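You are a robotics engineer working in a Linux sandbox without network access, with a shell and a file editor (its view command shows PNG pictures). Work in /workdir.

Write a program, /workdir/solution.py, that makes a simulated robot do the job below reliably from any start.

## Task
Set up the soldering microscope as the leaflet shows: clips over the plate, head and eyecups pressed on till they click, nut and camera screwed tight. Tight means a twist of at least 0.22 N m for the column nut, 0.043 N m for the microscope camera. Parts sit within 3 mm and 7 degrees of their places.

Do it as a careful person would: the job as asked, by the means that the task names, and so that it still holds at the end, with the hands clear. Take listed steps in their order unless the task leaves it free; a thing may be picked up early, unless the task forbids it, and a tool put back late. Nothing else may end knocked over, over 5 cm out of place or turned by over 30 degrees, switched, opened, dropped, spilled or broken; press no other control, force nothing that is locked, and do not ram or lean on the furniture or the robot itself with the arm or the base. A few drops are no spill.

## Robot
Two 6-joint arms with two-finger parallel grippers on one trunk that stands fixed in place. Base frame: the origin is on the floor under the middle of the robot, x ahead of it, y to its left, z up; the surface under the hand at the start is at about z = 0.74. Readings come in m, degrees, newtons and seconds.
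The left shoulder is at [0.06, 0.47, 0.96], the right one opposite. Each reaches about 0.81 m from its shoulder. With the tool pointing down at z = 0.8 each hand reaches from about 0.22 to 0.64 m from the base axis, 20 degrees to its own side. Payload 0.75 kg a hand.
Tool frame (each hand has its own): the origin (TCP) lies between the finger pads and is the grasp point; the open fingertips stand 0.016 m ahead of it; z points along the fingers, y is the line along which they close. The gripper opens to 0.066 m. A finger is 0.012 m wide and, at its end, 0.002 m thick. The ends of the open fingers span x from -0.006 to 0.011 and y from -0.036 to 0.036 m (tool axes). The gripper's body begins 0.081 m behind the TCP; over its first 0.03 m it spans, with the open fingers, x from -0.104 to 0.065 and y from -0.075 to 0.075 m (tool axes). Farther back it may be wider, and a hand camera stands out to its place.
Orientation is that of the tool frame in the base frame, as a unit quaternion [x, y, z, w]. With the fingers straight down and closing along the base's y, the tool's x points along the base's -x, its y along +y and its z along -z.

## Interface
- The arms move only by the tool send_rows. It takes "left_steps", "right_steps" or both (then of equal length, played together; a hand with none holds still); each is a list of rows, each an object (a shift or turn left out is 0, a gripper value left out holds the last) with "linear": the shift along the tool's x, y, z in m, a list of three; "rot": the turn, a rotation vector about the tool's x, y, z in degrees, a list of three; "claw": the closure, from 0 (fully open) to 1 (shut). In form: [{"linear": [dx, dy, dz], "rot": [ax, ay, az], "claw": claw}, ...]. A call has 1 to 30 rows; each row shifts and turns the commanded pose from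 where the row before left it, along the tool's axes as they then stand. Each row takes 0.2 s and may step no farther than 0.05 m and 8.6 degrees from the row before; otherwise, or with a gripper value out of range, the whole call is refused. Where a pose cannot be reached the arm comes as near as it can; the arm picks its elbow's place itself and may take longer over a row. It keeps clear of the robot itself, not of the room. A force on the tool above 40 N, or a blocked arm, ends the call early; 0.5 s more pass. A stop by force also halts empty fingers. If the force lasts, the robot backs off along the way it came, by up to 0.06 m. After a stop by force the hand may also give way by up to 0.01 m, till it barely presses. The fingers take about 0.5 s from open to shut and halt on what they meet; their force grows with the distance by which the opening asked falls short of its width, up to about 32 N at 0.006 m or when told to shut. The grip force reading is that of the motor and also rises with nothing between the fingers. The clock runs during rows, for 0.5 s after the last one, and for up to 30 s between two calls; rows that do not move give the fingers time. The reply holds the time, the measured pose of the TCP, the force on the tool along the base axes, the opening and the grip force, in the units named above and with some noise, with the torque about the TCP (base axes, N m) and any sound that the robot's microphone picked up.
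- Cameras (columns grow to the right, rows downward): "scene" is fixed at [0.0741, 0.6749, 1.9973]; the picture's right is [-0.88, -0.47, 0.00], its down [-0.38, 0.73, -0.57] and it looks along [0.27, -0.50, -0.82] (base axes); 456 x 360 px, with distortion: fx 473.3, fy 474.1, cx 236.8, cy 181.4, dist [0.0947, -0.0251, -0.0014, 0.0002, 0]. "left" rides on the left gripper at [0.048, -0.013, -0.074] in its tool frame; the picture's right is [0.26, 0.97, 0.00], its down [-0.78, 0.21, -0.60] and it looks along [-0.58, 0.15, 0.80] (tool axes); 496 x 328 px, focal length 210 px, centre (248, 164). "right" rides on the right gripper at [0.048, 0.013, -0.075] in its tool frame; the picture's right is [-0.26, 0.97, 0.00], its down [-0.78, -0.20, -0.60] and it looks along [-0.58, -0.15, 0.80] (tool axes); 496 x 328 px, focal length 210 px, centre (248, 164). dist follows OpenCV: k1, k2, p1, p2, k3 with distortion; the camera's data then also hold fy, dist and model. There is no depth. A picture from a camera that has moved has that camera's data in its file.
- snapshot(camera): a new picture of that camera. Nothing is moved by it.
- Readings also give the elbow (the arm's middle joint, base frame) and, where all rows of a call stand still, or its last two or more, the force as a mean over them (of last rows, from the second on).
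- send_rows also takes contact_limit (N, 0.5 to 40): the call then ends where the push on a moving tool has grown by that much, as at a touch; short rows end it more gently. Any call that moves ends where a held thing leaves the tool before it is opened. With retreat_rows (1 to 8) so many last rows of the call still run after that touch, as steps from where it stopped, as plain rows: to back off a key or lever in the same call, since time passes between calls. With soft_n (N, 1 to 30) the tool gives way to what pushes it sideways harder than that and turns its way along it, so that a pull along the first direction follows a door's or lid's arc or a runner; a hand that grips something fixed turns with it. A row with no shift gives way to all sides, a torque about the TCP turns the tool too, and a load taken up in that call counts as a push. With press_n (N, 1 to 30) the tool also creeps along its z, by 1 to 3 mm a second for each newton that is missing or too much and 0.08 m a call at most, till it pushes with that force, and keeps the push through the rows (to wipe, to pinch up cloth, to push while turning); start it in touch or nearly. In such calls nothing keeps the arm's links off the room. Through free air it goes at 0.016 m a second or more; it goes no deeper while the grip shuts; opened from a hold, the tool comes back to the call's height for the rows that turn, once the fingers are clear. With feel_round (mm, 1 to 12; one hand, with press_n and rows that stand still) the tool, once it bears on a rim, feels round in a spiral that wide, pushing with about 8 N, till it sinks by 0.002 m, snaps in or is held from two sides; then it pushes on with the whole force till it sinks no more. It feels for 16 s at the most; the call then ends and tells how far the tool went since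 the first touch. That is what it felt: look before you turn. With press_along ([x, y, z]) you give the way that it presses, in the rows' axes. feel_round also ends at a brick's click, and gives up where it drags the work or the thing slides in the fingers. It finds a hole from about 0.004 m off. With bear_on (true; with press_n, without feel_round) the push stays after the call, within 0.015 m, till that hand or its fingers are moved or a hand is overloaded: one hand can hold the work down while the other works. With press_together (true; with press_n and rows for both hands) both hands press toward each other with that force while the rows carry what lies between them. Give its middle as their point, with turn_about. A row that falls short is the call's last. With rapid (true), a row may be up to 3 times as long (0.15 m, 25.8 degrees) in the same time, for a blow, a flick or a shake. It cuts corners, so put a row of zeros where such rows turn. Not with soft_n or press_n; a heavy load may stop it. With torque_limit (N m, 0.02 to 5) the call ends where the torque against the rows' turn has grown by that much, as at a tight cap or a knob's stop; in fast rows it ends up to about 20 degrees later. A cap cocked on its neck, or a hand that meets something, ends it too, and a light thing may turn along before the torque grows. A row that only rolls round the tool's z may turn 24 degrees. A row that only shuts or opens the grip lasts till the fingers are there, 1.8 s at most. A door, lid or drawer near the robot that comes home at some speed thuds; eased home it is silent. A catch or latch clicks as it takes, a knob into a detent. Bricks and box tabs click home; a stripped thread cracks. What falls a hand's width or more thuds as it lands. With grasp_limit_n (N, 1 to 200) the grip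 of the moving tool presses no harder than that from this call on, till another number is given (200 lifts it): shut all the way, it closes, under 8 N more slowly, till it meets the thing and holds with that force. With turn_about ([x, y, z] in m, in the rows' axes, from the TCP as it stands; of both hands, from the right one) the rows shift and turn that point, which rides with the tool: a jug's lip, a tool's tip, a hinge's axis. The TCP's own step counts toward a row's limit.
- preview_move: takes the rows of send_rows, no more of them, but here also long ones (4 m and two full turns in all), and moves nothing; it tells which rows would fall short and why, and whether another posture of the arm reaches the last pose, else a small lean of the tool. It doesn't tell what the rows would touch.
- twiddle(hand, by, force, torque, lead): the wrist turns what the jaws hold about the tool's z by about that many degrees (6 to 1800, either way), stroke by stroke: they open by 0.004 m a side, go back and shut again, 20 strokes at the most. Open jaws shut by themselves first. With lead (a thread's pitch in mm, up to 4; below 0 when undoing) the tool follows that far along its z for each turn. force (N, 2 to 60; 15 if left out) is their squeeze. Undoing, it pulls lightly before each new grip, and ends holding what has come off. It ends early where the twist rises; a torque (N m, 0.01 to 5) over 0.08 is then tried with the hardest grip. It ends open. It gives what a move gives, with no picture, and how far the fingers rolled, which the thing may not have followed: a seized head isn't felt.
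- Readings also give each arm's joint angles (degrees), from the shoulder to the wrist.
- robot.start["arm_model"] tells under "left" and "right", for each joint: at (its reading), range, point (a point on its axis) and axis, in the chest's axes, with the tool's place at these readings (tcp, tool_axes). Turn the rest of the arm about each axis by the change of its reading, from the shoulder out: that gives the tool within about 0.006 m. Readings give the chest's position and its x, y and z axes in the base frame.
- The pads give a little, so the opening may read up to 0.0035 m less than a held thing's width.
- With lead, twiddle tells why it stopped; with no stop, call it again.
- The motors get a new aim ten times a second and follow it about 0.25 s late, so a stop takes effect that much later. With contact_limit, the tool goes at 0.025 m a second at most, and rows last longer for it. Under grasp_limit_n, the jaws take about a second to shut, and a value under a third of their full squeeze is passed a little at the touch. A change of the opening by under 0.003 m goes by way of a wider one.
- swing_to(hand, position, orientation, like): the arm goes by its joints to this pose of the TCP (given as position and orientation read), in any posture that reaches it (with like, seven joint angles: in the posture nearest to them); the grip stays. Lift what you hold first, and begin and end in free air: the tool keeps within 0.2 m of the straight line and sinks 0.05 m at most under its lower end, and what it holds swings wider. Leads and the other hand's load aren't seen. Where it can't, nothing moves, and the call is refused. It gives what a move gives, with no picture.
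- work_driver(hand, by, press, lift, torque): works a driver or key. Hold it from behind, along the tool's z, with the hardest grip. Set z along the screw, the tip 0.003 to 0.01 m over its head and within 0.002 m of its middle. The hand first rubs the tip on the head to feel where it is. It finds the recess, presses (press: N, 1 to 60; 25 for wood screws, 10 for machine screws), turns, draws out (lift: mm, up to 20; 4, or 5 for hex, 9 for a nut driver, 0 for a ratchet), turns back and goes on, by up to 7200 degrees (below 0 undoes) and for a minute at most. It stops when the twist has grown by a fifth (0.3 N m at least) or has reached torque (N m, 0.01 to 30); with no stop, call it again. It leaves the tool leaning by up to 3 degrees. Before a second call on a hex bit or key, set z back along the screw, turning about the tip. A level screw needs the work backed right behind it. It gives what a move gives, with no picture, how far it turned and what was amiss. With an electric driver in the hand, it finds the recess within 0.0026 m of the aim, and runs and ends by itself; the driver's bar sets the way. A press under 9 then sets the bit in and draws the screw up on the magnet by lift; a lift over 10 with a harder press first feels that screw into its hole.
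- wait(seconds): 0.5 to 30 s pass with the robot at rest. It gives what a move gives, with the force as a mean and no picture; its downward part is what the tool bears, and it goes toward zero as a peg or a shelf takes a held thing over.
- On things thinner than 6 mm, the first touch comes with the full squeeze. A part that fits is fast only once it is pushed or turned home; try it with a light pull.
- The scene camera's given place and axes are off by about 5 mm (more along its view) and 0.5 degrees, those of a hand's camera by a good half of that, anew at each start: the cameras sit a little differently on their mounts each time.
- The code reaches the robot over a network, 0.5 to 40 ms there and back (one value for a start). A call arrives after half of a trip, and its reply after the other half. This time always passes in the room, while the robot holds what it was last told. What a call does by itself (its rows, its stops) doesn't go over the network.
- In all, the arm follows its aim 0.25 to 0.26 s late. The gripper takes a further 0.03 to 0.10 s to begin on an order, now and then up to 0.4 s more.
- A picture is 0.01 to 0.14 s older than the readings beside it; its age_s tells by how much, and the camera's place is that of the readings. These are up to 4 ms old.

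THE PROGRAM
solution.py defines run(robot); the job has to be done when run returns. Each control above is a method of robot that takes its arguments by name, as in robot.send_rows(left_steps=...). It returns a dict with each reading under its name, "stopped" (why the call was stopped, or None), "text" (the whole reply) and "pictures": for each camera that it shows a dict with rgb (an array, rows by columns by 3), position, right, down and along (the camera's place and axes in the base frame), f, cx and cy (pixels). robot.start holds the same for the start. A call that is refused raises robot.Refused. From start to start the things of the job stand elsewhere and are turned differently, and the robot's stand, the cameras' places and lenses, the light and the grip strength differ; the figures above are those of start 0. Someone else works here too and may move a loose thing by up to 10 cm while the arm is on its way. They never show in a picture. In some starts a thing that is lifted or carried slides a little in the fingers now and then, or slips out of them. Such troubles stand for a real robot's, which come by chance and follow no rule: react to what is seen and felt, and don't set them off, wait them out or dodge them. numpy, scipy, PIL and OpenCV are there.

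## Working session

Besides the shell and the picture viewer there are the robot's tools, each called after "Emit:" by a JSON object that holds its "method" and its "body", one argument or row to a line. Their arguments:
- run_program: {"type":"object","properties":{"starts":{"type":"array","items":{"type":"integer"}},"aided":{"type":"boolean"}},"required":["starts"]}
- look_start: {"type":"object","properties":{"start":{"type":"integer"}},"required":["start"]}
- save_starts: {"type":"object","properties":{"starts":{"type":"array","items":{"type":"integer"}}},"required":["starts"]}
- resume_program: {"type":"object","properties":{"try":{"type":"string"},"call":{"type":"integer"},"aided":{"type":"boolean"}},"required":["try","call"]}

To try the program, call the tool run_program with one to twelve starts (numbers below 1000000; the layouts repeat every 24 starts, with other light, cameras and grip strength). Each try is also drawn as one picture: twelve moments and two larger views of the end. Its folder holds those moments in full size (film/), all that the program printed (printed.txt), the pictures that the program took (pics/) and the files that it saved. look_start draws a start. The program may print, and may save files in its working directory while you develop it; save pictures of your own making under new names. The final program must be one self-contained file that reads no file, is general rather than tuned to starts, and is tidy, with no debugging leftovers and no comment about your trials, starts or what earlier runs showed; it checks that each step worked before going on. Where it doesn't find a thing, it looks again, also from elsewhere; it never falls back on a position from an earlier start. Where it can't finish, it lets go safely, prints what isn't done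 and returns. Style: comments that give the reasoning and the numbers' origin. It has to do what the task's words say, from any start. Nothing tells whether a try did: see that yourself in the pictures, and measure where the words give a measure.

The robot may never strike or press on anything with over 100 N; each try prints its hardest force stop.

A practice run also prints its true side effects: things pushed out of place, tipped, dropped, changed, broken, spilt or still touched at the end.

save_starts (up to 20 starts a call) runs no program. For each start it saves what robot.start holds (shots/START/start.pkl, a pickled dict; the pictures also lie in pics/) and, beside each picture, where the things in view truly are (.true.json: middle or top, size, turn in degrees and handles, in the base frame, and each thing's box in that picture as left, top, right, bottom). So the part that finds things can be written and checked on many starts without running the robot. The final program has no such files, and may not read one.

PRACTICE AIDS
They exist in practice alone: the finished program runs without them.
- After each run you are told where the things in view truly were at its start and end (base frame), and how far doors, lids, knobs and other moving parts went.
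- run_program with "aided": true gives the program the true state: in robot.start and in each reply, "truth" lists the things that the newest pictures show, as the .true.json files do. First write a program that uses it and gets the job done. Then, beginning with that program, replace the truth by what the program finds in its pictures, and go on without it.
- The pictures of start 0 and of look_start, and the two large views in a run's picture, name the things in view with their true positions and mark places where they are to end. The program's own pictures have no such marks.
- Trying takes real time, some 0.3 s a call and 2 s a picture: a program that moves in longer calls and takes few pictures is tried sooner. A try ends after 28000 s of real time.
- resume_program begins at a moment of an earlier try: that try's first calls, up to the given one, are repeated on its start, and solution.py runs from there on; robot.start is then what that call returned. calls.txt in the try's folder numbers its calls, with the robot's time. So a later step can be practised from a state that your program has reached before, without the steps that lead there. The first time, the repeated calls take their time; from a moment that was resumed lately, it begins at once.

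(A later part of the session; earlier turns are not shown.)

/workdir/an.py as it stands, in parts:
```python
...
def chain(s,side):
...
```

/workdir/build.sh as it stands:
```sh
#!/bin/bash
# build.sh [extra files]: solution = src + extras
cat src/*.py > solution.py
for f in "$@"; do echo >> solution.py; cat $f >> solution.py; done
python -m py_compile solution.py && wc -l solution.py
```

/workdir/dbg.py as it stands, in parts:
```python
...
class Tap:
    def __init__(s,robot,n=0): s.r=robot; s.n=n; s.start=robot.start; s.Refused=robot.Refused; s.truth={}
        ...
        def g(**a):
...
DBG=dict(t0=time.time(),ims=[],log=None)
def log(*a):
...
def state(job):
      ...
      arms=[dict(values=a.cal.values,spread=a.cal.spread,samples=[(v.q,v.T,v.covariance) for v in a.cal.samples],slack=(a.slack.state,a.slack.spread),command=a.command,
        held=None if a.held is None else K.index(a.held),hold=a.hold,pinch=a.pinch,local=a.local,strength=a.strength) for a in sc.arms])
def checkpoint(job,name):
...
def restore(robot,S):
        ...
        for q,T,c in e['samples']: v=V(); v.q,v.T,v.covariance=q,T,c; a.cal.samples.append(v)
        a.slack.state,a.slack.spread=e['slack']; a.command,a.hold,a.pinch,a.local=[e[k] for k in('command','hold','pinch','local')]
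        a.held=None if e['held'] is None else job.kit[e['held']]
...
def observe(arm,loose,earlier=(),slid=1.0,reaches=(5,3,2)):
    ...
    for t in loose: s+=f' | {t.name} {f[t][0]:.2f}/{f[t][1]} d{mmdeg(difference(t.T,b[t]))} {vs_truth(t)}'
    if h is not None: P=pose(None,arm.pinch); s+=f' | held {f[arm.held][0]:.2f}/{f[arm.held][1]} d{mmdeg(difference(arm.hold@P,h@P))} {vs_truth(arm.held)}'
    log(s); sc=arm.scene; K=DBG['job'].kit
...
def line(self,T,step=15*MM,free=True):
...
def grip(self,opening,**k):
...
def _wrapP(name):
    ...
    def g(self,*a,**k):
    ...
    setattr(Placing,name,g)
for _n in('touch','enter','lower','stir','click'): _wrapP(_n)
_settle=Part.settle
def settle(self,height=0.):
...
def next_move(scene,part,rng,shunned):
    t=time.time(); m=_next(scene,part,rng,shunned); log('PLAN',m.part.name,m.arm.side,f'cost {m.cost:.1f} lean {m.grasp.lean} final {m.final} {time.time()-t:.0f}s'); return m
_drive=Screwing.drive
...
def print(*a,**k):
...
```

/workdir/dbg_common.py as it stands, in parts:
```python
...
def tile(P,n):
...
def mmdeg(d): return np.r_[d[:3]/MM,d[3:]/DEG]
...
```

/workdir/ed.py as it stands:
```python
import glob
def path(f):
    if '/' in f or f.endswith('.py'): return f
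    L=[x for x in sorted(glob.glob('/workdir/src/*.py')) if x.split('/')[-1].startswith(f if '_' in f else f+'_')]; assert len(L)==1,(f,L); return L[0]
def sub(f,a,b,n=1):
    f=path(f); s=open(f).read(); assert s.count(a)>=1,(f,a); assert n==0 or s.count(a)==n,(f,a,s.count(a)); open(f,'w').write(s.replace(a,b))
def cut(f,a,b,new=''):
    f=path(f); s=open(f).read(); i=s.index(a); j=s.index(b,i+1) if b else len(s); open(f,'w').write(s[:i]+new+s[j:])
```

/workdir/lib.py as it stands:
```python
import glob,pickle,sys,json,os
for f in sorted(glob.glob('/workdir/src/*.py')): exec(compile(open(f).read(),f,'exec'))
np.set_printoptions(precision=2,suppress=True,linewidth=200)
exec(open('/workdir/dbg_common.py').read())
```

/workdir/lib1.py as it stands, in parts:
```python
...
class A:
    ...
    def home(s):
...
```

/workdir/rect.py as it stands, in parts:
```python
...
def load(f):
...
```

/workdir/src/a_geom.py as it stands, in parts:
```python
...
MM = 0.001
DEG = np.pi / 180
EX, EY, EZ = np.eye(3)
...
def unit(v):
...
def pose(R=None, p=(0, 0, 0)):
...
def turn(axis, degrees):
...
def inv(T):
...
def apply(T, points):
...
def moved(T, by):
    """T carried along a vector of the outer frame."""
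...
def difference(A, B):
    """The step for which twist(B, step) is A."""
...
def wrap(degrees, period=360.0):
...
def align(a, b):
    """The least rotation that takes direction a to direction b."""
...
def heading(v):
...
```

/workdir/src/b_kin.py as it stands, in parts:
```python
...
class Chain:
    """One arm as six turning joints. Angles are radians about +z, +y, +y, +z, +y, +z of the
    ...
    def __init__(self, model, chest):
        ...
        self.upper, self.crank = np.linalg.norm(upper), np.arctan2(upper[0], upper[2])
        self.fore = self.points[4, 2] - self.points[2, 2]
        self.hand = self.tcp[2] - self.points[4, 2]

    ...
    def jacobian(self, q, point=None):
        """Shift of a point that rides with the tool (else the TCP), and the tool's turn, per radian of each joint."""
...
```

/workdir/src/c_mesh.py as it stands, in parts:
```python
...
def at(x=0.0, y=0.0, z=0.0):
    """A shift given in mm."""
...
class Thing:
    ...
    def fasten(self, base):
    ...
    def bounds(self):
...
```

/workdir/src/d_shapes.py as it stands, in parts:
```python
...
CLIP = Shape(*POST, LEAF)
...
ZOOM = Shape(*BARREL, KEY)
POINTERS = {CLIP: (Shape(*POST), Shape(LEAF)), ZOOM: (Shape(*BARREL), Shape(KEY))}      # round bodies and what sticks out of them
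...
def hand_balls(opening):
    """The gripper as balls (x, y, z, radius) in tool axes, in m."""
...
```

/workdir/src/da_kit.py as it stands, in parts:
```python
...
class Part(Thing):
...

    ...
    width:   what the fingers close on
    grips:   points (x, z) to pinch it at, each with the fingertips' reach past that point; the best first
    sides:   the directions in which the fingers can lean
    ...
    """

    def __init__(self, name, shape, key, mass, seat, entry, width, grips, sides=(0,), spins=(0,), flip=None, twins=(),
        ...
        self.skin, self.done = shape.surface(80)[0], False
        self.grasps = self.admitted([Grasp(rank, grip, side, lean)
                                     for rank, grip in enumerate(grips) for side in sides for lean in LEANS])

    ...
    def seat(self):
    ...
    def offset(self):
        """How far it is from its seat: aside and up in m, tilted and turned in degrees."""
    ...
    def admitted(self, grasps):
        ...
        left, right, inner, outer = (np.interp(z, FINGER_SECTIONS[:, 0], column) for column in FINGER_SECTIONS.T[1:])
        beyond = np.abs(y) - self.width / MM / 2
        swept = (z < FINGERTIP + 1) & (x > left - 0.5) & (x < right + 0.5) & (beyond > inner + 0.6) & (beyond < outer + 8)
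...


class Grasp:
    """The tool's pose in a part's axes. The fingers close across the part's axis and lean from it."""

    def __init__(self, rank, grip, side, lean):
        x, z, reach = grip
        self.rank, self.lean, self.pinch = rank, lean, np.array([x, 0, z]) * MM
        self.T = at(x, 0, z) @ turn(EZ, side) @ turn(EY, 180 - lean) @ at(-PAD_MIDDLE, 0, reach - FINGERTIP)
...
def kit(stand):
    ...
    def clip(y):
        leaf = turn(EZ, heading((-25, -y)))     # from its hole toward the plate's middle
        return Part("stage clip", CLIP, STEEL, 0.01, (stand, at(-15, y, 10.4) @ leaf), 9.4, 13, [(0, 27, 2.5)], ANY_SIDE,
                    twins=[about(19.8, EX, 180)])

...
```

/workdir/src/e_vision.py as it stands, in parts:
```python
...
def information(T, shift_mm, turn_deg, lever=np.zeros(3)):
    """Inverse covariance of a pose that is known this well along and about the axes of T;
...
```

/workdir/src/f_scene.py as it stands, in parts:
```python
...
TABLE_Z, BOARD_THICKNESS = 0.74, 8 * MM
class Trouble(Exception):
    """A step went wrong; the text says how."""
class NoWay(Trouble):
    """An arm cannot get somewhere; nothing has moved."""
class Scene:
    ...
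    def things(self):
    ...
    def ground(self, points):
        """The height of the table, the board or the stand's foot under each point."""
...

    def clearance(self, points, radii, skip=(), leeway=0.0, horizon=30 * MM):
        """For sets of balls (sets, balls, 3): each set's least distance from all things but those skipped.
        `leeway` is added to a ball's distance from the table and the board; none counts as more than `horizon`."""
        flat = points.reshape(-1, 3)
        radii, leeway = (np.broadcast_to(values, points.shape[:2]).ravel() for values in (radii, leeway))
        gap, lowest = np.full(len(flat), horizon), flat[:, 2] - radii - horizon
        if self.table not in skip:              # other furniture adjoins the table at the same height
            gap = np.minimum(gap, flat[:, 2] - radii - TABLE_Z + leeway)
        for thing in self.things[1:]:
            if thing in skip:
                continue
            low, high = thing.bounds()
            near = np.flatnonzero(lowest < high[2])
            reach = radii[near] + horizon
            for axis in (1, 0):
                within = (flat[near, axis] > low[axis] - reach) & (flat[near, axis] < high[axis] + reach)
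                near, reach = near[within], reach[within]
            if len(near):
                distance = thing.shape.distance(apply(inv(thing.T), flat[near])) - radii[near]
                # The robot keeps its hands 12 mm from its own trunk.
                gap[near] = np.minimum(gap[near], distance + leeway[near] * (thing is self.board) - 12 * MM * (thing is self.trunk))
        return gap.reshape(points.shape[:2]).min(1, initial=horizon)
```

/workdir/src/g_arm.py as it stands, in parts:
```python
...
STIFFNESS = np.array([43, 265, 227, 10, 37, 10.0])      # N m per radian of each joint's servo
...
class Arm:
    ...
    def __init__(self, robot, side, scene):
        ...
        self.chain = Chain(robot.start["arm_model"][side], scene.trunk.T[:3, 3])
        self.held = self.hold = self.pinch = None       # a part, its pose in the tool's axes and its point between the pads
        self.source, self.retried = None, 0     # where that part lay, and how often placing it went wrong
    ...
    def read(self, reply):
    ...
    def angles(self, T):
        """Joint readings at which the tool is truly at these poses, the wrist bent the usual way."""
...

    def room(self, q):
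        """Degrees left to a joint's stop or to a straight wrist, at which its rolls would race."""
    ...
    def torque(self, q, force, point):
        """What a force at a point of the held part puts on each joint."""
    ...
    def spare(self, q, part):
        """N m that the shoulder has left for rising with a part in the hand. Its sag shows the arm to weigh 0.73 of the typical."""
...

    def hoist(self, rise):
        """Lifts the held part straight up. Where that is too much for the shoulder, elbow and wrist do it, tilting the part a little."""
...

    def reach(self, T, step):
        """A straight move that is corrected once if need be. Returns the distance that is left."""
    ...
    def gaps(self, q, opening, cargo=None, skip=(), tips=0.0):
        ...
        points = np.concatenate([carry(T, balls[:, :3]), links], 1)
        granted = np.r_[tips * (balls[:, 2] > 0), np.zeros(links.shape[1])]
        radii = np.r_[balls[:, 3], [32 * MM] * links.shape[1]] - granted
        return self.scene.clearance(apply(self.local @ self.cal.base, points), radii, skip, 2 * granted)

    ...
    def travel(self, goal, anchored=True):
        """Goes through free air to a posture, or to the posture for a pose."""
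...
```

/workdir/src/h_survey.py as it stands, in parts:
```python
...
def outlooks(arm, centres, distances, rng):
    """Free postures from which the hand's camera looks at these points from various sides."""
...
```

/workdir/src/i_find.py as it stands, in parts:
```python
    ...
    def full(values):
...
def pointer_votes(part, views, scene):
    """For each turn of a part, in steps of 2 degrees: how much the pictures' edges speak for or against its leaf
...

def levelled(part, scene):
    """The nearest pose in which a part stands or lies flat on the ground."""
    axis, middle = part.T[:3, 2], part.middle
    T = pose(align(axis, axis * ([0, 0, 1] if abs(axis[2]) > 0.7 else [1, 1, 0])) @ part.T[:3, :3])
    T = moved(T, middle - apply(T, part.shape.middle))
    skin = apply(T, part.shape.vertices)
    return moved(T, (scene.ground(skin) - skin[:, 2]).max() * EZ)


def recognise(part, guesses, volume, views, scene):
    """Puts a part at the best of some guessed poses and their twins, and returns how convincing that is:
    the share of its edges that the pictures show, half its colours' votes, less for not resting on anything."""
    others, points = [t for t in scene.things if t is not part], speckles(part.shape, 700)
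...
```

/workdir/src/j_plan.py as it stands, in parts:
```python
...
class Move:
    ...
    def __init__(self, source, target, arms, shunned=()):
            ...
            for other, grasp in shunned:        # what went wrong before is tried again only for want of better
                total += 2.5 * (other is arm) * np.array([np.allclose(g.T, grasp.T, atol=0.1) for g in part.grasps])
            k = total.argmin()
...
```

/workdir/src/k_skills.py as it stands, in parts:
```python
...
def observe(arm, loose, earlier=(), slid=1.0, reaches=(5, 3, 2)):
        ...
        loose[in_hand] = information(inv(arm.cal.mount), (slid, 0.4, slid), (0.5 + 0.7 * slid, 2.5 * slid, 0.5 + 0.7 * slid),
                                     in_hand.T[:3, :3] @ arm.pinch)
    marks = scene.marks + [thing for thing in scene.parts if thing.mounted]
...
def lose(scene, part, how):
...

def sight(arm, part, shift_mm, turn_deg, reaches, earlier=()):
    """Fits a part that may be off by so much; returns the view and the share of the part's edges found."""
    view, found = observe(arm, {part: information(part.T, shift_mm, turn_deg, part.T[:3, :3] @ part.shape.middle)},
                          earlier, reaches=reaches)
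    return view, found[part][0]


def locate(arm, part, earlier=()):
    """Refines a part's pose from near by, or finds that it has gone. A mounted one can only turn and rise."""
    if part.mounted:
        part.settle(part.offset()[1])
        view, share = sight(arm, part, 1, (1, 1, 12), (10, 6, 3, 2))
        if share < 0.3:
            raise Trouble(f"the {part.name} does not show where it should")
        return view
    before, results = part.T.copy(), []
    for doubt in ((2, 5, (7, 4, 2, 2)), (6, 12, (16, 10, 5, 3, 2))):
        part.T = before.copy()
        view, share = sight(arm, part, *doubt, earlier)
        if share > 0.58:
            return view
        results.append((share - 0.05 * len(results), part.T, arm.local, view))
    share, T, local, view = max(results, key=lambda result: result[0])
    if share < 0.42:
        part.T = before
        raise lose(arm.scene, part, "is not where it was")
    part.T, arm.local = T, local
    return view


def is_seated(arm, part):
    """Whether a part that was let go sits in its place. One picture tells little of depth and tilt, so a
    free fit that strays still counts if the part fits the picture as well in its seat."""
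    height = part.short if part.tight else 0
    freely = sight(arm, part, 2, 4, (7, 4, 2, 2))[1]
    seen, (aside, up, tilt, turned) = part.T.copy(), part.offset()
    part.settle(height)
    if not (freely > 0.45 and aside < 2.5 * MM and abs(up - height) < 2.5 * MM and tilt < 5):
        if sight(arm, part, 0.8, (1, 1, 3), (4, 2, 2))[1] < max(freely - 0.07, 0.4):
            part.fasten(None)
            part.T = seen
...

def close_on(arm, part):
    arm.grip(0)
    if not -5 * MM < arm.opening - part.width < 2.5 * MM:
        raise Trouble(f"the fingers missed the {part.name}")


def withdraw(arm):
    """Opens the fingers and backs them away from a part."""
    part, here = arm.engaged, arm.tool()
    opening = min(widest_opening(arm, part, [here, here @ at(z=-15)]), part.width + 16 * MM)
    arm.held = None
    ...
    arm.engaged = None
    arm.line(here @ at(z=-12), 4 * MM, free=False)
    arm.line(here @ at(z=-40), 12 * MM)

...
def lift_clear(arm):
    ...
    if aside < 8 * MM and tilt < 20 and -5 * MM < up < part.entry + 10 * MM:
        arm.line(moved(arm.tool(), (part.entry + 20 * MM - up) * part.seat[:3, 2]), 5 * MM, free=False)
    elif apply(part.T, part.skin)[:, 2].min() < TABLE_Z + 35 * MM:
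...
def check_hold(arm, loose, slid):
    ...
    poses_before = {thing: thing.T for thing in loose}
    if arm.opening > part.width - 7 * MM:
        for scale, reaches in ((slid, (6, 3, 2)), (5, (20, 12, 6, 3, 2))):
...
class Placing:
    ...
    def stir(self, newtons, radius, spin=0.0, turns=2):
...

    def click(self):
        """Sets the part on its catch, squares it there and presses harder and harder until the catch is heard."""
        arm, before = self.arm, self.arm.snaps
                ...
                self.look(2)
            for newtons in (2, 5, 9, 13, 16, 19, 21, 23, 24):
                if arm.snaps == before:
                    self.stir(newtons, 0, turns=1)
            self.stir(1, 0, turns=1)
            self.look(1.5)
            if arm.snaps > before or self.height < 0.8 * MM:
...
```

```bash
cd /workdir; grep "look local\| line " runs/049_start8/log.txt | awk '{n=substr($1,2)+0} n>=162&&n<=186' | sed -e 's/  */ /g' | cut -c1-110; echo; grep "look local\| line \|stir" runs/049_start20/log.txt | awk '{n=substr($1,2)+0} n>=578&&n<=592' | sed -e 's/  */ /g' | cut -c1-110; cat src/a_geom.py | sed -n 1,110p | grep -n "^def " 
```

```text
[162] look local [-0.7 1.6 0.2 0.1 0.1 0.1] stand [-0.1 0.3 -0.1] 0.77 | held 0.51/82 d[-0.7 -0.1 0.4 0. 2.2 -
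[163] line 13 miss [-0.6 -0.4 -1.1 -0. 0.2 0.2] F [ 0.3 -2.8 1.8]
[164] look local [ 0.1 0.7 -0.1 -0. -0.1 0. ] stand [-0.1 0.2 -0. ] 0.72 | held 0.66/78 d[-0. -0. -0. 0. -0.1 
[165] line 4 miss [ 0.7 -0.5 1. -0.1 0. -0.1] F [ 0.6 -0.4 1.9]
[166] line 10 miss [ 0.5 -0.8 3.9 -0.2 -0. -0.1] F [-3.9 5.3 11. ]
[168] line 11 miss [-0.6 -0.4 -0.1 -0.3 -0. 0.2] F [ 0.1 -0.6 -5.6]
[169] look local [-0.4 0.8 -0.9 0.1 -0. 0. ] stand [-0.2 0.2 0. ] 0.73 | held 0.56/76 d[-0. 0. 0.2 -0. 1. 0. ]
[170] line 4 miss [-0.5 -0.5 -1. 0. -0. -0.3] F [ 0.3 -2.2 2.1]
[171] line 8 miss [ 0.2 -1.5 2.5 -0.1 -0.1 -0.4] F [-6.2 8.2 8.9]
[172] line 9 miss [ 0.8 -2.1 8.8 0. -0.6 -0.4] F [-7.5 7.5 21.9]
[173] look local [-0.3 0.4 -0.1 -0. -0.1 0. ] stand [-0.1 0.1 0. ] 0.69 | held 0.48/77 d[-0.1 -0. 0.1 0. 0. -0
[175] line 10 miss [-1.4 -4. 8.5 0.1 -0.3 -1. ] F [-8.8 6.2 21.6]
[176] look local [-0.4 0.5 -0.2 -0. -0.2 0.1] stand [ 0. 0. -0.] 0.69 | held 0.47/77 d[ 0.1 0.2 -0. 0.3 0.7 -0
[178] line 10 miss [-0.4 -4.4 8.6 -0. -0.8 -1.1] F [-5.4 6.2 17.4]
[179] look local [-0.2 0.6 -0.4 -0.1 -0. 0.2] stand [-0. -0.1 -0.1] 0.70 | held 0.50/80 d[-0. 0.1 0. 0.1 0.5 -
[181] line 10 miss [-2.1 -4. 8.6 -0.2 -0.2 -1.1] F [-6.3 3.2 20.8]
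[182] look local [-0.2 0.3 -0.2 -0. -0.1 0. ] stand [ 0. -0.1 -0.1] 0.71 | held 0.49/78 d[ 0. -0. 0. -0. 0.5 -
[184] line 11 miss [-2.3 -4.6 9. -0.1 -0.1 -1.2] F [-7.8 2.7 21. ]
[186] look local [-0.3 0.4 -0.2 0. -0.1 0. ] stand [ 0.1 -0.2 -0. ] 0.70 | held 0.61/69 d[ 0.5 -0. -0.5 -0.6 1

[578] look local [ 0.1 -0.1 -0.2 -0.1 0. 0. ] stand [ 0. -0.1 -0.3] 0.00 | zoom body 0.33/53 d[-0.3 -0.1 0. 0.
[579] line 14 miss [ 0.4 0.7 0.7 0.4 0. -0.1] F [ 5.3 2.3 -0.1]
[580] look local [-0.4 -0.7 -0.2 0. -0. -0.1] stand [ 0. -0.1 -0.3] 0.00 | zoom body 0.47/51 d[ 0.3 0.2 0. -0.
[581] line 6 miss [-0.4 0.8 -1.7 0.3 0.3 0. ] F [ 1.3 -0.1 0.7]
[582] line 7 miss [-0.1 0.4 2.1 0.2 0.2 0.1] F [-1.9 -1.4 4.7]
[583] look local [-0.4 -0.8 -0.2 0.1 0. -0. ] stand [ 0.1 0. -0.2] 0.00 | zoom body 0.66/78 d[ 0.3 0.3 0. -0. 
[584] stir(2, 0) h 5.0 -> 4.5 off [ 0.5 -0.5 -0.2 -0.4 0.4] F [-1.7 -0.6 3.1]
[585] stir(5, 0) h 4.5 -> 1.5 off [ 4.1 -5. -1.4 -1. -0. ] F [0.1 1.2 7.5]
[586] stir(9, 0) h 1.5 -> 0.2 off [ 6.5 -8.7 -2.8 -2.4 0.3] F [ 3.6 4.6 19.2]
[587] stir(13, 0) h 0.2 -> -3.5 off [ 11.2 -16.1 -4.5 -3.9 1.2] F [ 1.1 4.6 21.3]
[588] stir(16, 0) h -3.5 -> -4.3 off [ 12.2 -18.1 -5. -4.4 1.4] F [ 1.4 6.2 32.7]
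[591] look local [-0.1 -0.6 -0.5 0.1 0. 0. ] stand [ 0.6 0.2 -0.2] 0.00 | held 0.31/441 d[-1. -0.4 1.6 2.4 -0.
[592] look local [ 0.1 -0.6 -0.3 0.1 0.1 -0. ] stand [ 0.9 0.2 -0.2] 0.11 | held 0.69/494 d[ -2.7 0.1 -5. -0.1
18:def unit(v):
23:def rot(vec):
28:def rotvec(R):
32:def pose(R=None, p=(0, 0, 0)):
40:def shift(x=0.0, y=0.0, z=0.0):
44:def turn(axis, degrees):
48:def inv(T):
52:def apply(T, points):
56:def moved(T, by):
61:def twist(T, step):
66:def difference(A, B):
71:def angle_between(a, b):
75:def wrap(degrees, period=360.0):
79:def align(a, b):
88:def heading(v):
93:def poses(R, p):
100:def turns(axis, degrees):
104:def carry(T, points):
109:def grid(*lines):
```

```bash
cd /workdir; python - <<'E'
from ed import *
# ---- kit: per-grasp width, pin grip
sub('da_kit','''    grips:   points (x, z) to pinch it at, each with the fingertips' reach past that point; the best first''',
'''    grips:   points (x, z) to pinch it at, each with the fingertips' reach past that point and, where the part
             is thinner there, its width; the best first''')
sub('da_kit','''[Grasp(rank, grip, side, lean)
                                     for rank''','''[Grasp(rank, side, lean, *(*grip, width)[:4])
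                                     for rank''')
sub('da_kit','beyond = np.abs(y) - self.width / MM / 2','beyond = np.abs(y) - np.array([[grasp.width] for grasp in grasps]) / MM / 2')
sub('da_kit','''    def __init__(self, rank, grip, side, lean):
        x, z, reach = grip
        self.rank, self.lean, self.pinch = rank, lean, np.array([x, 0, z]) * MM''','''    def __init__(self, rank, side, lean, x, z, reach, width):
        self.rank, self.lean, self.pinch, self.width = rank, lean, np.array([x, 0, z]) * MM, width * MM''')
sub('da_kit','''9.4, 13, [(0, 27, 2.5)], ANY_SIDE,
                    twins=''','''9.4, 13, [(0, 27, 2.5), (0, 9, 3, 4.8)],
                    ANY_SIDE, twins=''')
# ---- clearance
cut('f_sc','    def clearance(',None,'''    def clearance(self, points, radii, skip=(), leeway=0.0, horizon=30 * MM):
        """For sets of balls (sets, balls, 3): each set's least distance from all things but those skipped; none counts
        as more than `horizon`. A ball is granted its `leeway`, and three times as much over the ground, but none at the board's edge."""
        flat = points.reshape(-1, 3)
        radii, leeway = (np.broadcast_to(values, points.shape[:2]).ravel() for values in (radii, leeway))
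        gap, lowest, raised = np.full(len(flat), horizon), flat[:, 2] - radii - horizon, flat + np.outer(3 * leeway, EZ)
        if self.table not in skip:              # other furniture adjoins the table at the same height
            gap = np.minimum(gap, raised[:, 2] - radii - TABLE_Z)
        for thing in self.things[1:]:
            if thing in skip:
                continue
            low, high = thing.bounds()
            near = np.flatnonzero(lowest < high[2])
            reach = radii[near] + horizon
            for axis in (1, 0):
                within = (flat[near, axis] > low[axis] - reach) & (flat[near, axis] < high[axis] + reach)
                near, reach = near[within], reach[within]
            if len(near):
                balls, granted = (raised[near], 0) if thing is self.board else (flat[near], leeway[near])
                distance = thing.shape.distance(apply(inv(thing.T), balls)) - radii[near] + granted
                # The robot keeps its hands 12 mm from its own trunk.
                gap[near] = np.minimum(gap[near], distance - 12 * MM * (thing is self.trunk))
        return gap.reshape(points.shape[:2]).min(1, initial=horizon)
''')
sub('g_arm','''        granted = np.r_[tips * (balls[:, 2] > 0), np.zeros(links.shape[1])]
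        radii = np.r_[balls[:, 3], [32 * MM] * links.shape[1]] - granted
        return self.scene.clearance(apply(self.local @ self.cal.base, points), radii, skip, 2 * granted)''',
'''        granted, radii = np.r_[tips * (balls[:, 2] > 0), np.zeros(links.shape[1])], np.r_[balls[:, 3], [32 * MM] * links.shape[1]]
        return self.scene.clearance(apply(self.local @ self.cal.base, points), radii, skip, granted)''')
sub('g_arm',"self.held = self.hold = self.pinch = None       # a part, its pose in the tool's axes and its point between the pads",
            "self.held = self.hold = self.grasp = None       # a part, its pose in the tool's axes and how it was meant to be held")
# ---- retreat
sub('b_kin','''        self.fore = self.points[4, 2]''','''        self.limits[2, 0] = self.crank + 8 * DEG            # a stretched elbow counts as a stop
        self.fore = self.points[4, 2]''')
cut('b_kin','    def room(',None,'''    def rooms(self, q):
        """Degrees left to each joint's nearer stop."""
        return np.nan_to_num(np.degrees(np.minimum(q - self.limits[:, 0], self.limits[:, 1] - q)), nan=-99)

    def room(self, q):
        return self.rooms(q).min(-1)
''')
cut('g_arm','    def hoist(','    def reach(','''    def edge(self, by, locked=()):
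        """Shifts the hand without some joints, and without those that would pass a stop; it tilts a little for that."""
        path, free = [self.q], ~np.isin(np.arange(6), locked)
        while len(path) <= 6:
            J = self.chain.jacobian(path[-1]) * np.outer([1, 1, 1, 0.04, 0.04, 0.04], free)
            q = path[-1] + np.clip(np.linalg.lstsq(J, np.r_[by / 6, 0, 0, 0], rcond=1e-6)[0], -5 * DEG, 5 * DEG) * free
            blocked = self.chain.rooms(q) < np.minimum(self.chain.rooms(path[-1]), 2)
            free &= ~blocked
            path += [] if blocked.any() else [q]
        self.play(path, free=False)

    def retreat(self, T, step, free=True):
        """Draws the hand back to a pose, straight if it can."""
        try:
            self.line(T, step, free)
        except NoWay:
            self.edge(T[:3, 3] - self.tool()[:3, 3])

    def hoist(self, rise):
        """Lifts the held part. Where that is too much for the shoulder, elbow and wrist do it."""
        if self.spare(self.q, self.held) > 0:
            self.retreat(moved(self.tool(), rise * EZ), 8 * MM)
        else:
            self.edge(rise * EZ, locked=[1])

''')
# ---- levelled
cut('i_f','def levelled','def recognise','''def levelled(part, scene):
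    """The nearest pose in which a part stands or lies flat on the ground."""
    axis, middle = part.T[:3, 2], part.middle
    T = pose(align(axis, axis * ([0, 0, 1] if abs(axis[2]) > 0.7 else [1, 1, 0])) @ part.T[:3, :3])
    if part.shape is CLIP and abs(axis[2]) <= 0.7:      # it rolls until its leaf, 4 degrees below level, meets the ground
        T = T @ turn(EZ, -np.sign(T[2, 1]) * (4 + np.degrees(np.arcsin(T[2, 0]))))
    T = moved(T, middle - apply(T, part.shape.middle))
    skin = apply(T, part.shape.vertices)
    return moved(T, (scene.ground(skin) - skin[:, 2]).max() * EZ)


''')
# ---- skills
sub('k_sk','in_hand.T[:3, :3] @ arm.pinch)','in_hand.T[:3, :3] @ arm.grasp.pinch)')
cut('k_sk','def sight(','def close_on','''def sight(arm, part, shift_mm, turn_deg, reaches, earlier=()):
    """Fits a part that may be off by so much: along its lie, across it and upright. Returns the view and the share of its edges found."""
    doubt = information(turn(EZ, heading(part.T[:3, 2])), shift_mm, turn_deg, part.T[:3, :3] @ part.shape.middle)
    view, found = observe(arm, {part: doubt}, earlier, reaches=reaches)
    return view, found[part][0]


def likely_poses(part, scene):
    """Where a loose part may be and how far off, the likeliest first. Looks from one side tell little of height and tilt,
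    least of all for a clip, whose end mirrors the table; so what lies about flat is first taken to lie quite flat."""
    near, flat, clip = (7, 4, 2, 2), levelled(part, scene), part.shape is CLIP
    options = [(part.T, 2, (5, 1.5, 5) if clip else 5, near), (part.T, 6, 12, (16, 10, 5, 3, 2))]
    off = difference(flat @ pose(None, part.shape.middle), part.T @ pose(None, part.shape.middle))
    if abs(off[2]) < 4 * MM and np.linalg.norm(off[3:]) < (20 if clip else 6) * DEG and not np.ptp(scene.ground(apply(flat, part.skin))):
        rolls = abs(flat[2, 2]) < 0.5 and not clip
        options.insert(0, (flat, (2.5, 2.5, 0.4), (5 if rolls else 0.7, 0.7, 5), near))
    return options


def locate(arm, part, earlier=()):
    """Refines a part's pose from near by, or finds that it has gone. A mounted one can only turn and rise."""
    if part.mounted:
        part.settle(part.offset()[1])
        view, share = sight(arm, part, 1, (1, 1, 12), (10, 6, 3, 2))
        if share < 0.3:
            raise Trouble(f"the {part.name} does not show where it should")
        return view
    before, results = part.T, []
    for part.T, *doubt in likely_poses(part, arm.scene):
        view, share = sight(arm, part, *doubt, earlier)
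        results.append((share - 0.04 * len(results), part.T, arm.local, view))
        if share > 0.58:
            break
    share, part.T, arm.local, view = max(results, key=lambda result: result[0])
    if share < 0.42:
        part.T = before
        raise lose(arm.scene, part, "is not where it was")
    if part.shape is ZOOM:
        repoint(part, pointer_votes(part, [*earlier, view], arm.scene), 0.15)
    return view


def repoint(part, votes, lead):
    """Turns a part to where its leaf or key shows clearly, and by some lead better than about where it was thought."""
    if votes.max() > max(0.28, votes[[-1, 0, 1]].max() + lead):
        part.T = part.T @ turn(EZ, 2 * votes.argmax())


def inspect(arm, part, rng):
    """Measures the direction of a seated part's leaf or key, which shows well only from above."""
    scene, spot = arm.scene, apply(part.T, POINTERS[part.shape][1].middle)
    q = outlooks(arm, np.tile(spot, (1500, 1)), rng.uniform(0.11, 0.17, 1500), rng)
    q = q[arm.gaps(q, arm.opening) > 18 * MM]
    rays = unit((arm.cal.tool(q) @ arm.cal.mount)[:, :3, 3] - spot)
    in_view = scene.clearance(spot + rays[:, None] * np.arange(12, 100, 8)[:, None] * MM, 0) > 2 * MM
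    merit, votes = in_view + rays[:, 2] - 0.1 * np.abs(q - arm.q).max(1), np.zeros(180)
    for _ in range(min(4, len(q))):
        best = merit.argmax()
        merit -= (rays @ rays[best]) ** 30
        try:
            arm.travel(q[best])
        except NoWay:
            continue
        votes += pointer_votes(part, [observe(arm, {})[0]], scene)
        if votes.max() > 0.4:
            break
    repoint(part, votes, -1)


def is_seated(arm, part, rng):
    """Whether a part that was let go sits in its place. One picture tells little of depth and tilt, so a
    free fit that strays still counts if the part fits the picture as well in its seat."""
    height = part.short if part.tight else 0
    freely = sight(arm, part, 2, 4, (7, 4, 2, 2))[1]
    seen, (aside, up, tilt, _) = part.T, part.offset()
    part.settle(height)
    if not (freely > 0.45 and aside < 2.5 * MM and abs(up - height) < 2.5 * MM and tilt < 5):
        if sight(arm, part, 0.8, (1, 1, 3), (4, 2, 2))[1] < max(freely - 0.07, 0.4):
            part.fasten(None)
            part.T = seen
            locate(arm, part)
            return False
        part.settle(height)
    if part.shape in POINTERS:
        # Nothing holds a clip to its direction; a key that has missed its slot is 20 degrees off at least.
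        inspect(arm, part, rng)
        if abs(part.offset()[3]) > (3.5 if part.shape is CLIP else 12):
            part.fasten(None)
        else:
            part.settle()
    return part.mounted


def widest_opening(arm, part, tools):
    """How far the fingers can be open at these poses without coming much nearer to the part's neighbours, and the gap then left."""
    q, openings = arm.angles(np.array(tools)), np.minimum(part.width + np.array([60, 24, 16, 12, 9]) * MM, arm.WIDEST)
    if np.isnan(q).any():
        raise NoWay(f"the {arm.side} arm does not reach the {part.name}")
    gaps = np.array([arm.gaps(q, opening, skip=[part], tips=2 * MM).min() for opening in openings])
    return openings[np.argmax(gaps >= min(gaps.max() - 0.5 * MM, 8 * MM))], gaps.max()


def close_in(arm, part, aim, opening=None):
    """Brings the open fingers round a part, to the pose that `aim` gives for where it is seen."""
    def tool(back):
        tips = apply(aim(), hand_balls(part.width)[:, :3])
        low = (tips[:, 2] - arm.scene.ground(tips)).min()
        return moved(aim(), max(1 * MM - low, 0) * EZ) @ at(z=-back)

    def look(*earlier):
        planned = apply(part.T, part.skin)
        view = locate(arm, part, earlier)
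        if np.linalg.norm(apply(part.T, part.skin) - planned, axis=1).max() > 9 * MM and not (earlier and part.mounted):
            raise Trouble(f"the {part.name} lies otherwise than it seemed to")
        return view

    wide = opening or widest_opening(arm, part, [tool(45), tool(20)])[0]
    if wide < arm.opening - 3 * MM:
        arm.grip(wide)
    arm.travel(tool(45))
    if wide > arm.opening + 3 * MM:
        arm.grip(wide)
    first = look()
    arm.engaged = part
    arm.line(tool(20), 8 * MM)
    look(first)
    if not opening:
        opening, gap = widest_opening(arm, part, [tool(10), aim()])
        if gap < 0.5 * MM:
            raise Trouble(f"there is no room for the fingers beside the {part.name}")
        opening = min(opening, part.width + 24 * MM)
    if opening < arm.opening - 3 * MM:
        arm.grip(opening)
    arm.reach(tool(8), 5 * MM)
    miss = arm.reach(tool(0), 3 * MM)
    above = arm.tool()[2, 3] - tool(0)[2, 3]
    if miss > 2 * MM and 0 < above < 2 * MM:            # a fingertip drags on the ground: once more, a little higher
        arm.line(moved(arm.tool(), 3 * MM * EZ), 3 * MM, free=False)
        miss = arm.reach(moved(tool(0), (above + 0.7 * MM) * EZ), 3 * MM)
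    if miss > 3.5 * MM:
        raise Trouble(f"the fingers do not get round the {part.name}")


''')
cut('k_sk','def close_on','def withdraw','')
sub('k_sk','opening = min(widest_opening(arm, part, [here, here @ at(z=-15)]), part.width + 16 * MM)','opening = min(widest_opening(arm, part, [here])[0], part.width + 16 * MM)')
sub('k_sk','''    arm.line(here @ at(z=-12), 4 * MM, free=False)
    arm.line(here @ at(z=-40), 12 * MM)''','''    arm.retreat(here @ at(z=-12), 4 * MM, free=False)
    arm.retreat(here @ at(z=-40), 12 * MM)''')
sub('k_sk','''    close_on(arm, part)
    arm.held, arm.hold, arm.pinch, arm.source, arm.retried = part, hold, grasp.pinch, part.T, 0''','''    arm.grip(0)
    if not max(grasp.width - 5 * MM, MM) < arm.opening < grasp.width + 2.5 * MM:        # the pads give a little
        raise Trouble(f"the fingers missed the {part.name}")
    arm.held, arm.hold, arm.grasp, arm.source, arm.retried = part, hold, grasp, part.T, 0''')
sub('k_sk','arm.line(moved(arm.tool(), (part.entry + 20 * MM - up)','arm.retreat(moved(arm.tool(), (part.entry + 20 * MM - up)')
sub('k_sk','if arm.opening > part.width - 7 * MM:','if arm.opening > max(arm.grasp.width - 7 * MM, MM):')
sub('k_sk','''            for newtons in (2, 5, 9, 13, 16, 19, 21, 23, 24):
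                if arm.snaps == before:
                    self.stir(newtons, 0, turns=1)
''','''            if arm.snaps == before:
                self.stir(2, 0, turns=1)
            self.press(before)
''')
sub('k_sk','''    def click(self):
        """Sets the part on its catch, squares it there and presses harder and harder until the catch is heard."""''','''    def press(self, snaps):
        """Presses harder and harder until more than so many catches were heard. The force's line meets that between the pads,
        or the part would swing about it; and each step takes back what the soft wrist has strayed, or it would tip the part."""
        arm, start, strayed = self.arm, self.arm.tool(), 0
        across = unit(np.cross(start[:3, 1], self.part.T[:3, :3] @ arm.grasp.pinch))
        way = self.way - (self.way @ across) * across
        for newtons in (5, 9, 13, 16, 19, 21, 23, 24):
            astray = arm.q - arm.angles(moved(start, (arm.tool() - start)[:3, 3] @ self.way * self.way))
            if arm.snaps > snaps or not np.linalg.norm(arm.chain.jacobian(arm.q)[:3] @ astray) < 8 * MM:
                return
            strayed, path = strayed + astray, np.tile(arm.q, (6, 1))
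            arm.play(path, arm.torque(path, -newtons * way, np.zeros(3)) - STIFFNESS * (strayed + astray), free=False)

    def click(self):
        """Sets the part on its catch, squares it there and presses it home."""''')
sub('m_job','is_seated(arm, part)','is_seated(arm, part, self.rng)')
sub('j_p','''                total += 2.5 * (other is arm) * np.array([np.allclose(g.T, grasp.T, atol=0.1) for g in part.grasps])''',
'''                total += [(g.rank == grasp.rank) * (0.7 + 2.5 * (other is arm and np.abs(g.T - grasp.T).max() < 0.1)) for g in part.grasps]''')
sub('dbg.py','pinch=a.pinch,','grasp=a.grasp and a.grasp.__dict__,')
sub('dbg.py',"a.command,a.hold,a.pinch,a.local=[e[k] for k in('command','hold','pinch','local')]","a.command,a.hold,a.local=[e[k] for k in('command','hold','local')]")
sub('dbg.py','P=pose(None,arm.pinch)','P=pose(None,arm.grasp.pinch)')
sub('dbg.py',"for _n in('touch','enter','lower','stir','click'): _wrapP(_n)","""for _n in('touch','enter','lower','stir','click','press'): _wrapP(_n)
_play=Arm.play
def play(self,path,push=np.zeros((1,6)),free=True):
    a=self.tool(); _play(self,path,push,free)
    if sys._getframe(1).f_code.co_name in('press','edge'): log('   ',sys._getframe(1).f_code.co_name,'step',mmdeg(difference(self.tool(),a)),'F',np.array(self.reply[self.side+'_wrist_force']))
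Arm.play=play
_repoint=repoint
def repoint(part,votes,lead):
    T=part.T; _repoint(part,votes,lead); log(f' POINT {part.name} best {wrap(2*votes.argmax(),360):.0f} {votes.max():.2f} at0 {votes[0]:.2f} turned by {heading((inv(T)@part.T)[:,0]):.0f} now {part.offset()[3]:.1f}',[x['yaw'] for x in DBG['robot'].truth or [] if x['name']==part.name])""")
sub('dbg.py',"f'cost {m.cost:.1f} lean {m.grasp.lean} final","f'cost {m.cost:.1f} lean {m.grasp.lean} rank {m.grasp.rank} final")
E
./build.sh; sed -n 15,25p src/a_geom.py; sed -n 86,92p src/a_geom.py; python - <<'E'
exec(open('lib.py').read())
import pickle
S=pickle.load(open('runs/049_start15/ck_166.pkl','rb')); c=Chain(S['start']['arm_model']['left'],np.zeros(3)); print(np.degrees(c.limits),np.degrees(c.crank), S['start']['arm_model']['left']['range'])
E
```

```text
2565 solution.py

# ---------------------------------------------------------------- rigid motions

def unit(v):
    v = np.asarray(v, float)
    return v / (np.linalg.norm(v, axis=-1, keepdims=True) + 1e-12)


def rot(vec):
    """Rotation matrix of a rotation vector in radians."""
    return cv2.Rodrigues(np.asarray(vec, float).reshape(3, 1))[0]


def heading(v):
    return np.degrees(np.arctan2(v[1], v[0]))



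[[-175.    175.  ]
 [-104.     70.  ]
 [  19.23  178.  ]
 [-175.    175.  ]
 [-105.    126.  ]
 [-175.    175.  ]] 11.22520539873167 [[-175.0, 175.0], [-104.0, 70.0], [0.0, 0.0], [2.0, 178.0], [-175.0, 175.0], [-105.0, 126.0], [-175.0, 175.0]]
```

```bash
cd /workdir && wc -l src/* && cat build.sh go.sh res.sh lg.sh && ls runs | tail -5
```

```text
   110 src/a_geom.py
    89 src/b_kin.py
   166 src/c_mesh.py
    86 src/d_shapes.py
   119 src/da_kit.py
   278 src/e_vision.py
    70 src/f_scene.py
   395 src/g_arm.py
   169 src/h_survey.py
   278 src/i_find.py
   168 src/j_plan.py
   355 src/k_skills.py
   120 src/l_screw.py
   162 src/m_job.py
  2565 total
#!/bin/bash
# build.sh [extra files]: solution = src + extras
cat src/*.py > solution.py
for f in "$@"; do echo >> solution.py; cat $f >> solution.py; done
python -m py_compile solution.py && wc -l solution.py
#!/bin/bash
# go.sh driver.py 'RESUME expr' 'STEPS expr'
./build.sh dbg_common.py dbg.py $1 && printf "\nRESUME=$2\nSTEPS=$3\n" >> solution.py
#!/bin/bash
# res.sh driver try call steps
./go.sh $1 "'/workdir/runs/$2/ck_$3.pkl'" "$4"
#!/bin/bash
# lg.sh RUN FROM [TO]
awk -v a=$2 -v b=${3:-99999} '{n=substr($1,2)+0} /^\[/{p=(n>=a&&n<=b)} p' runs/$1/log.txt | grep -v "off seat" | sed -e 's/look local \[[^]]*\]/look/' -e 's/  */ /g' -e 's/\[ /[/g' -e 's/ \]/]/g' | grep -v "${X:- line\|mass}" | cut -c1-${W:-200}
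048_start2
049_start15
049_start20
049_start21
049_start8
```

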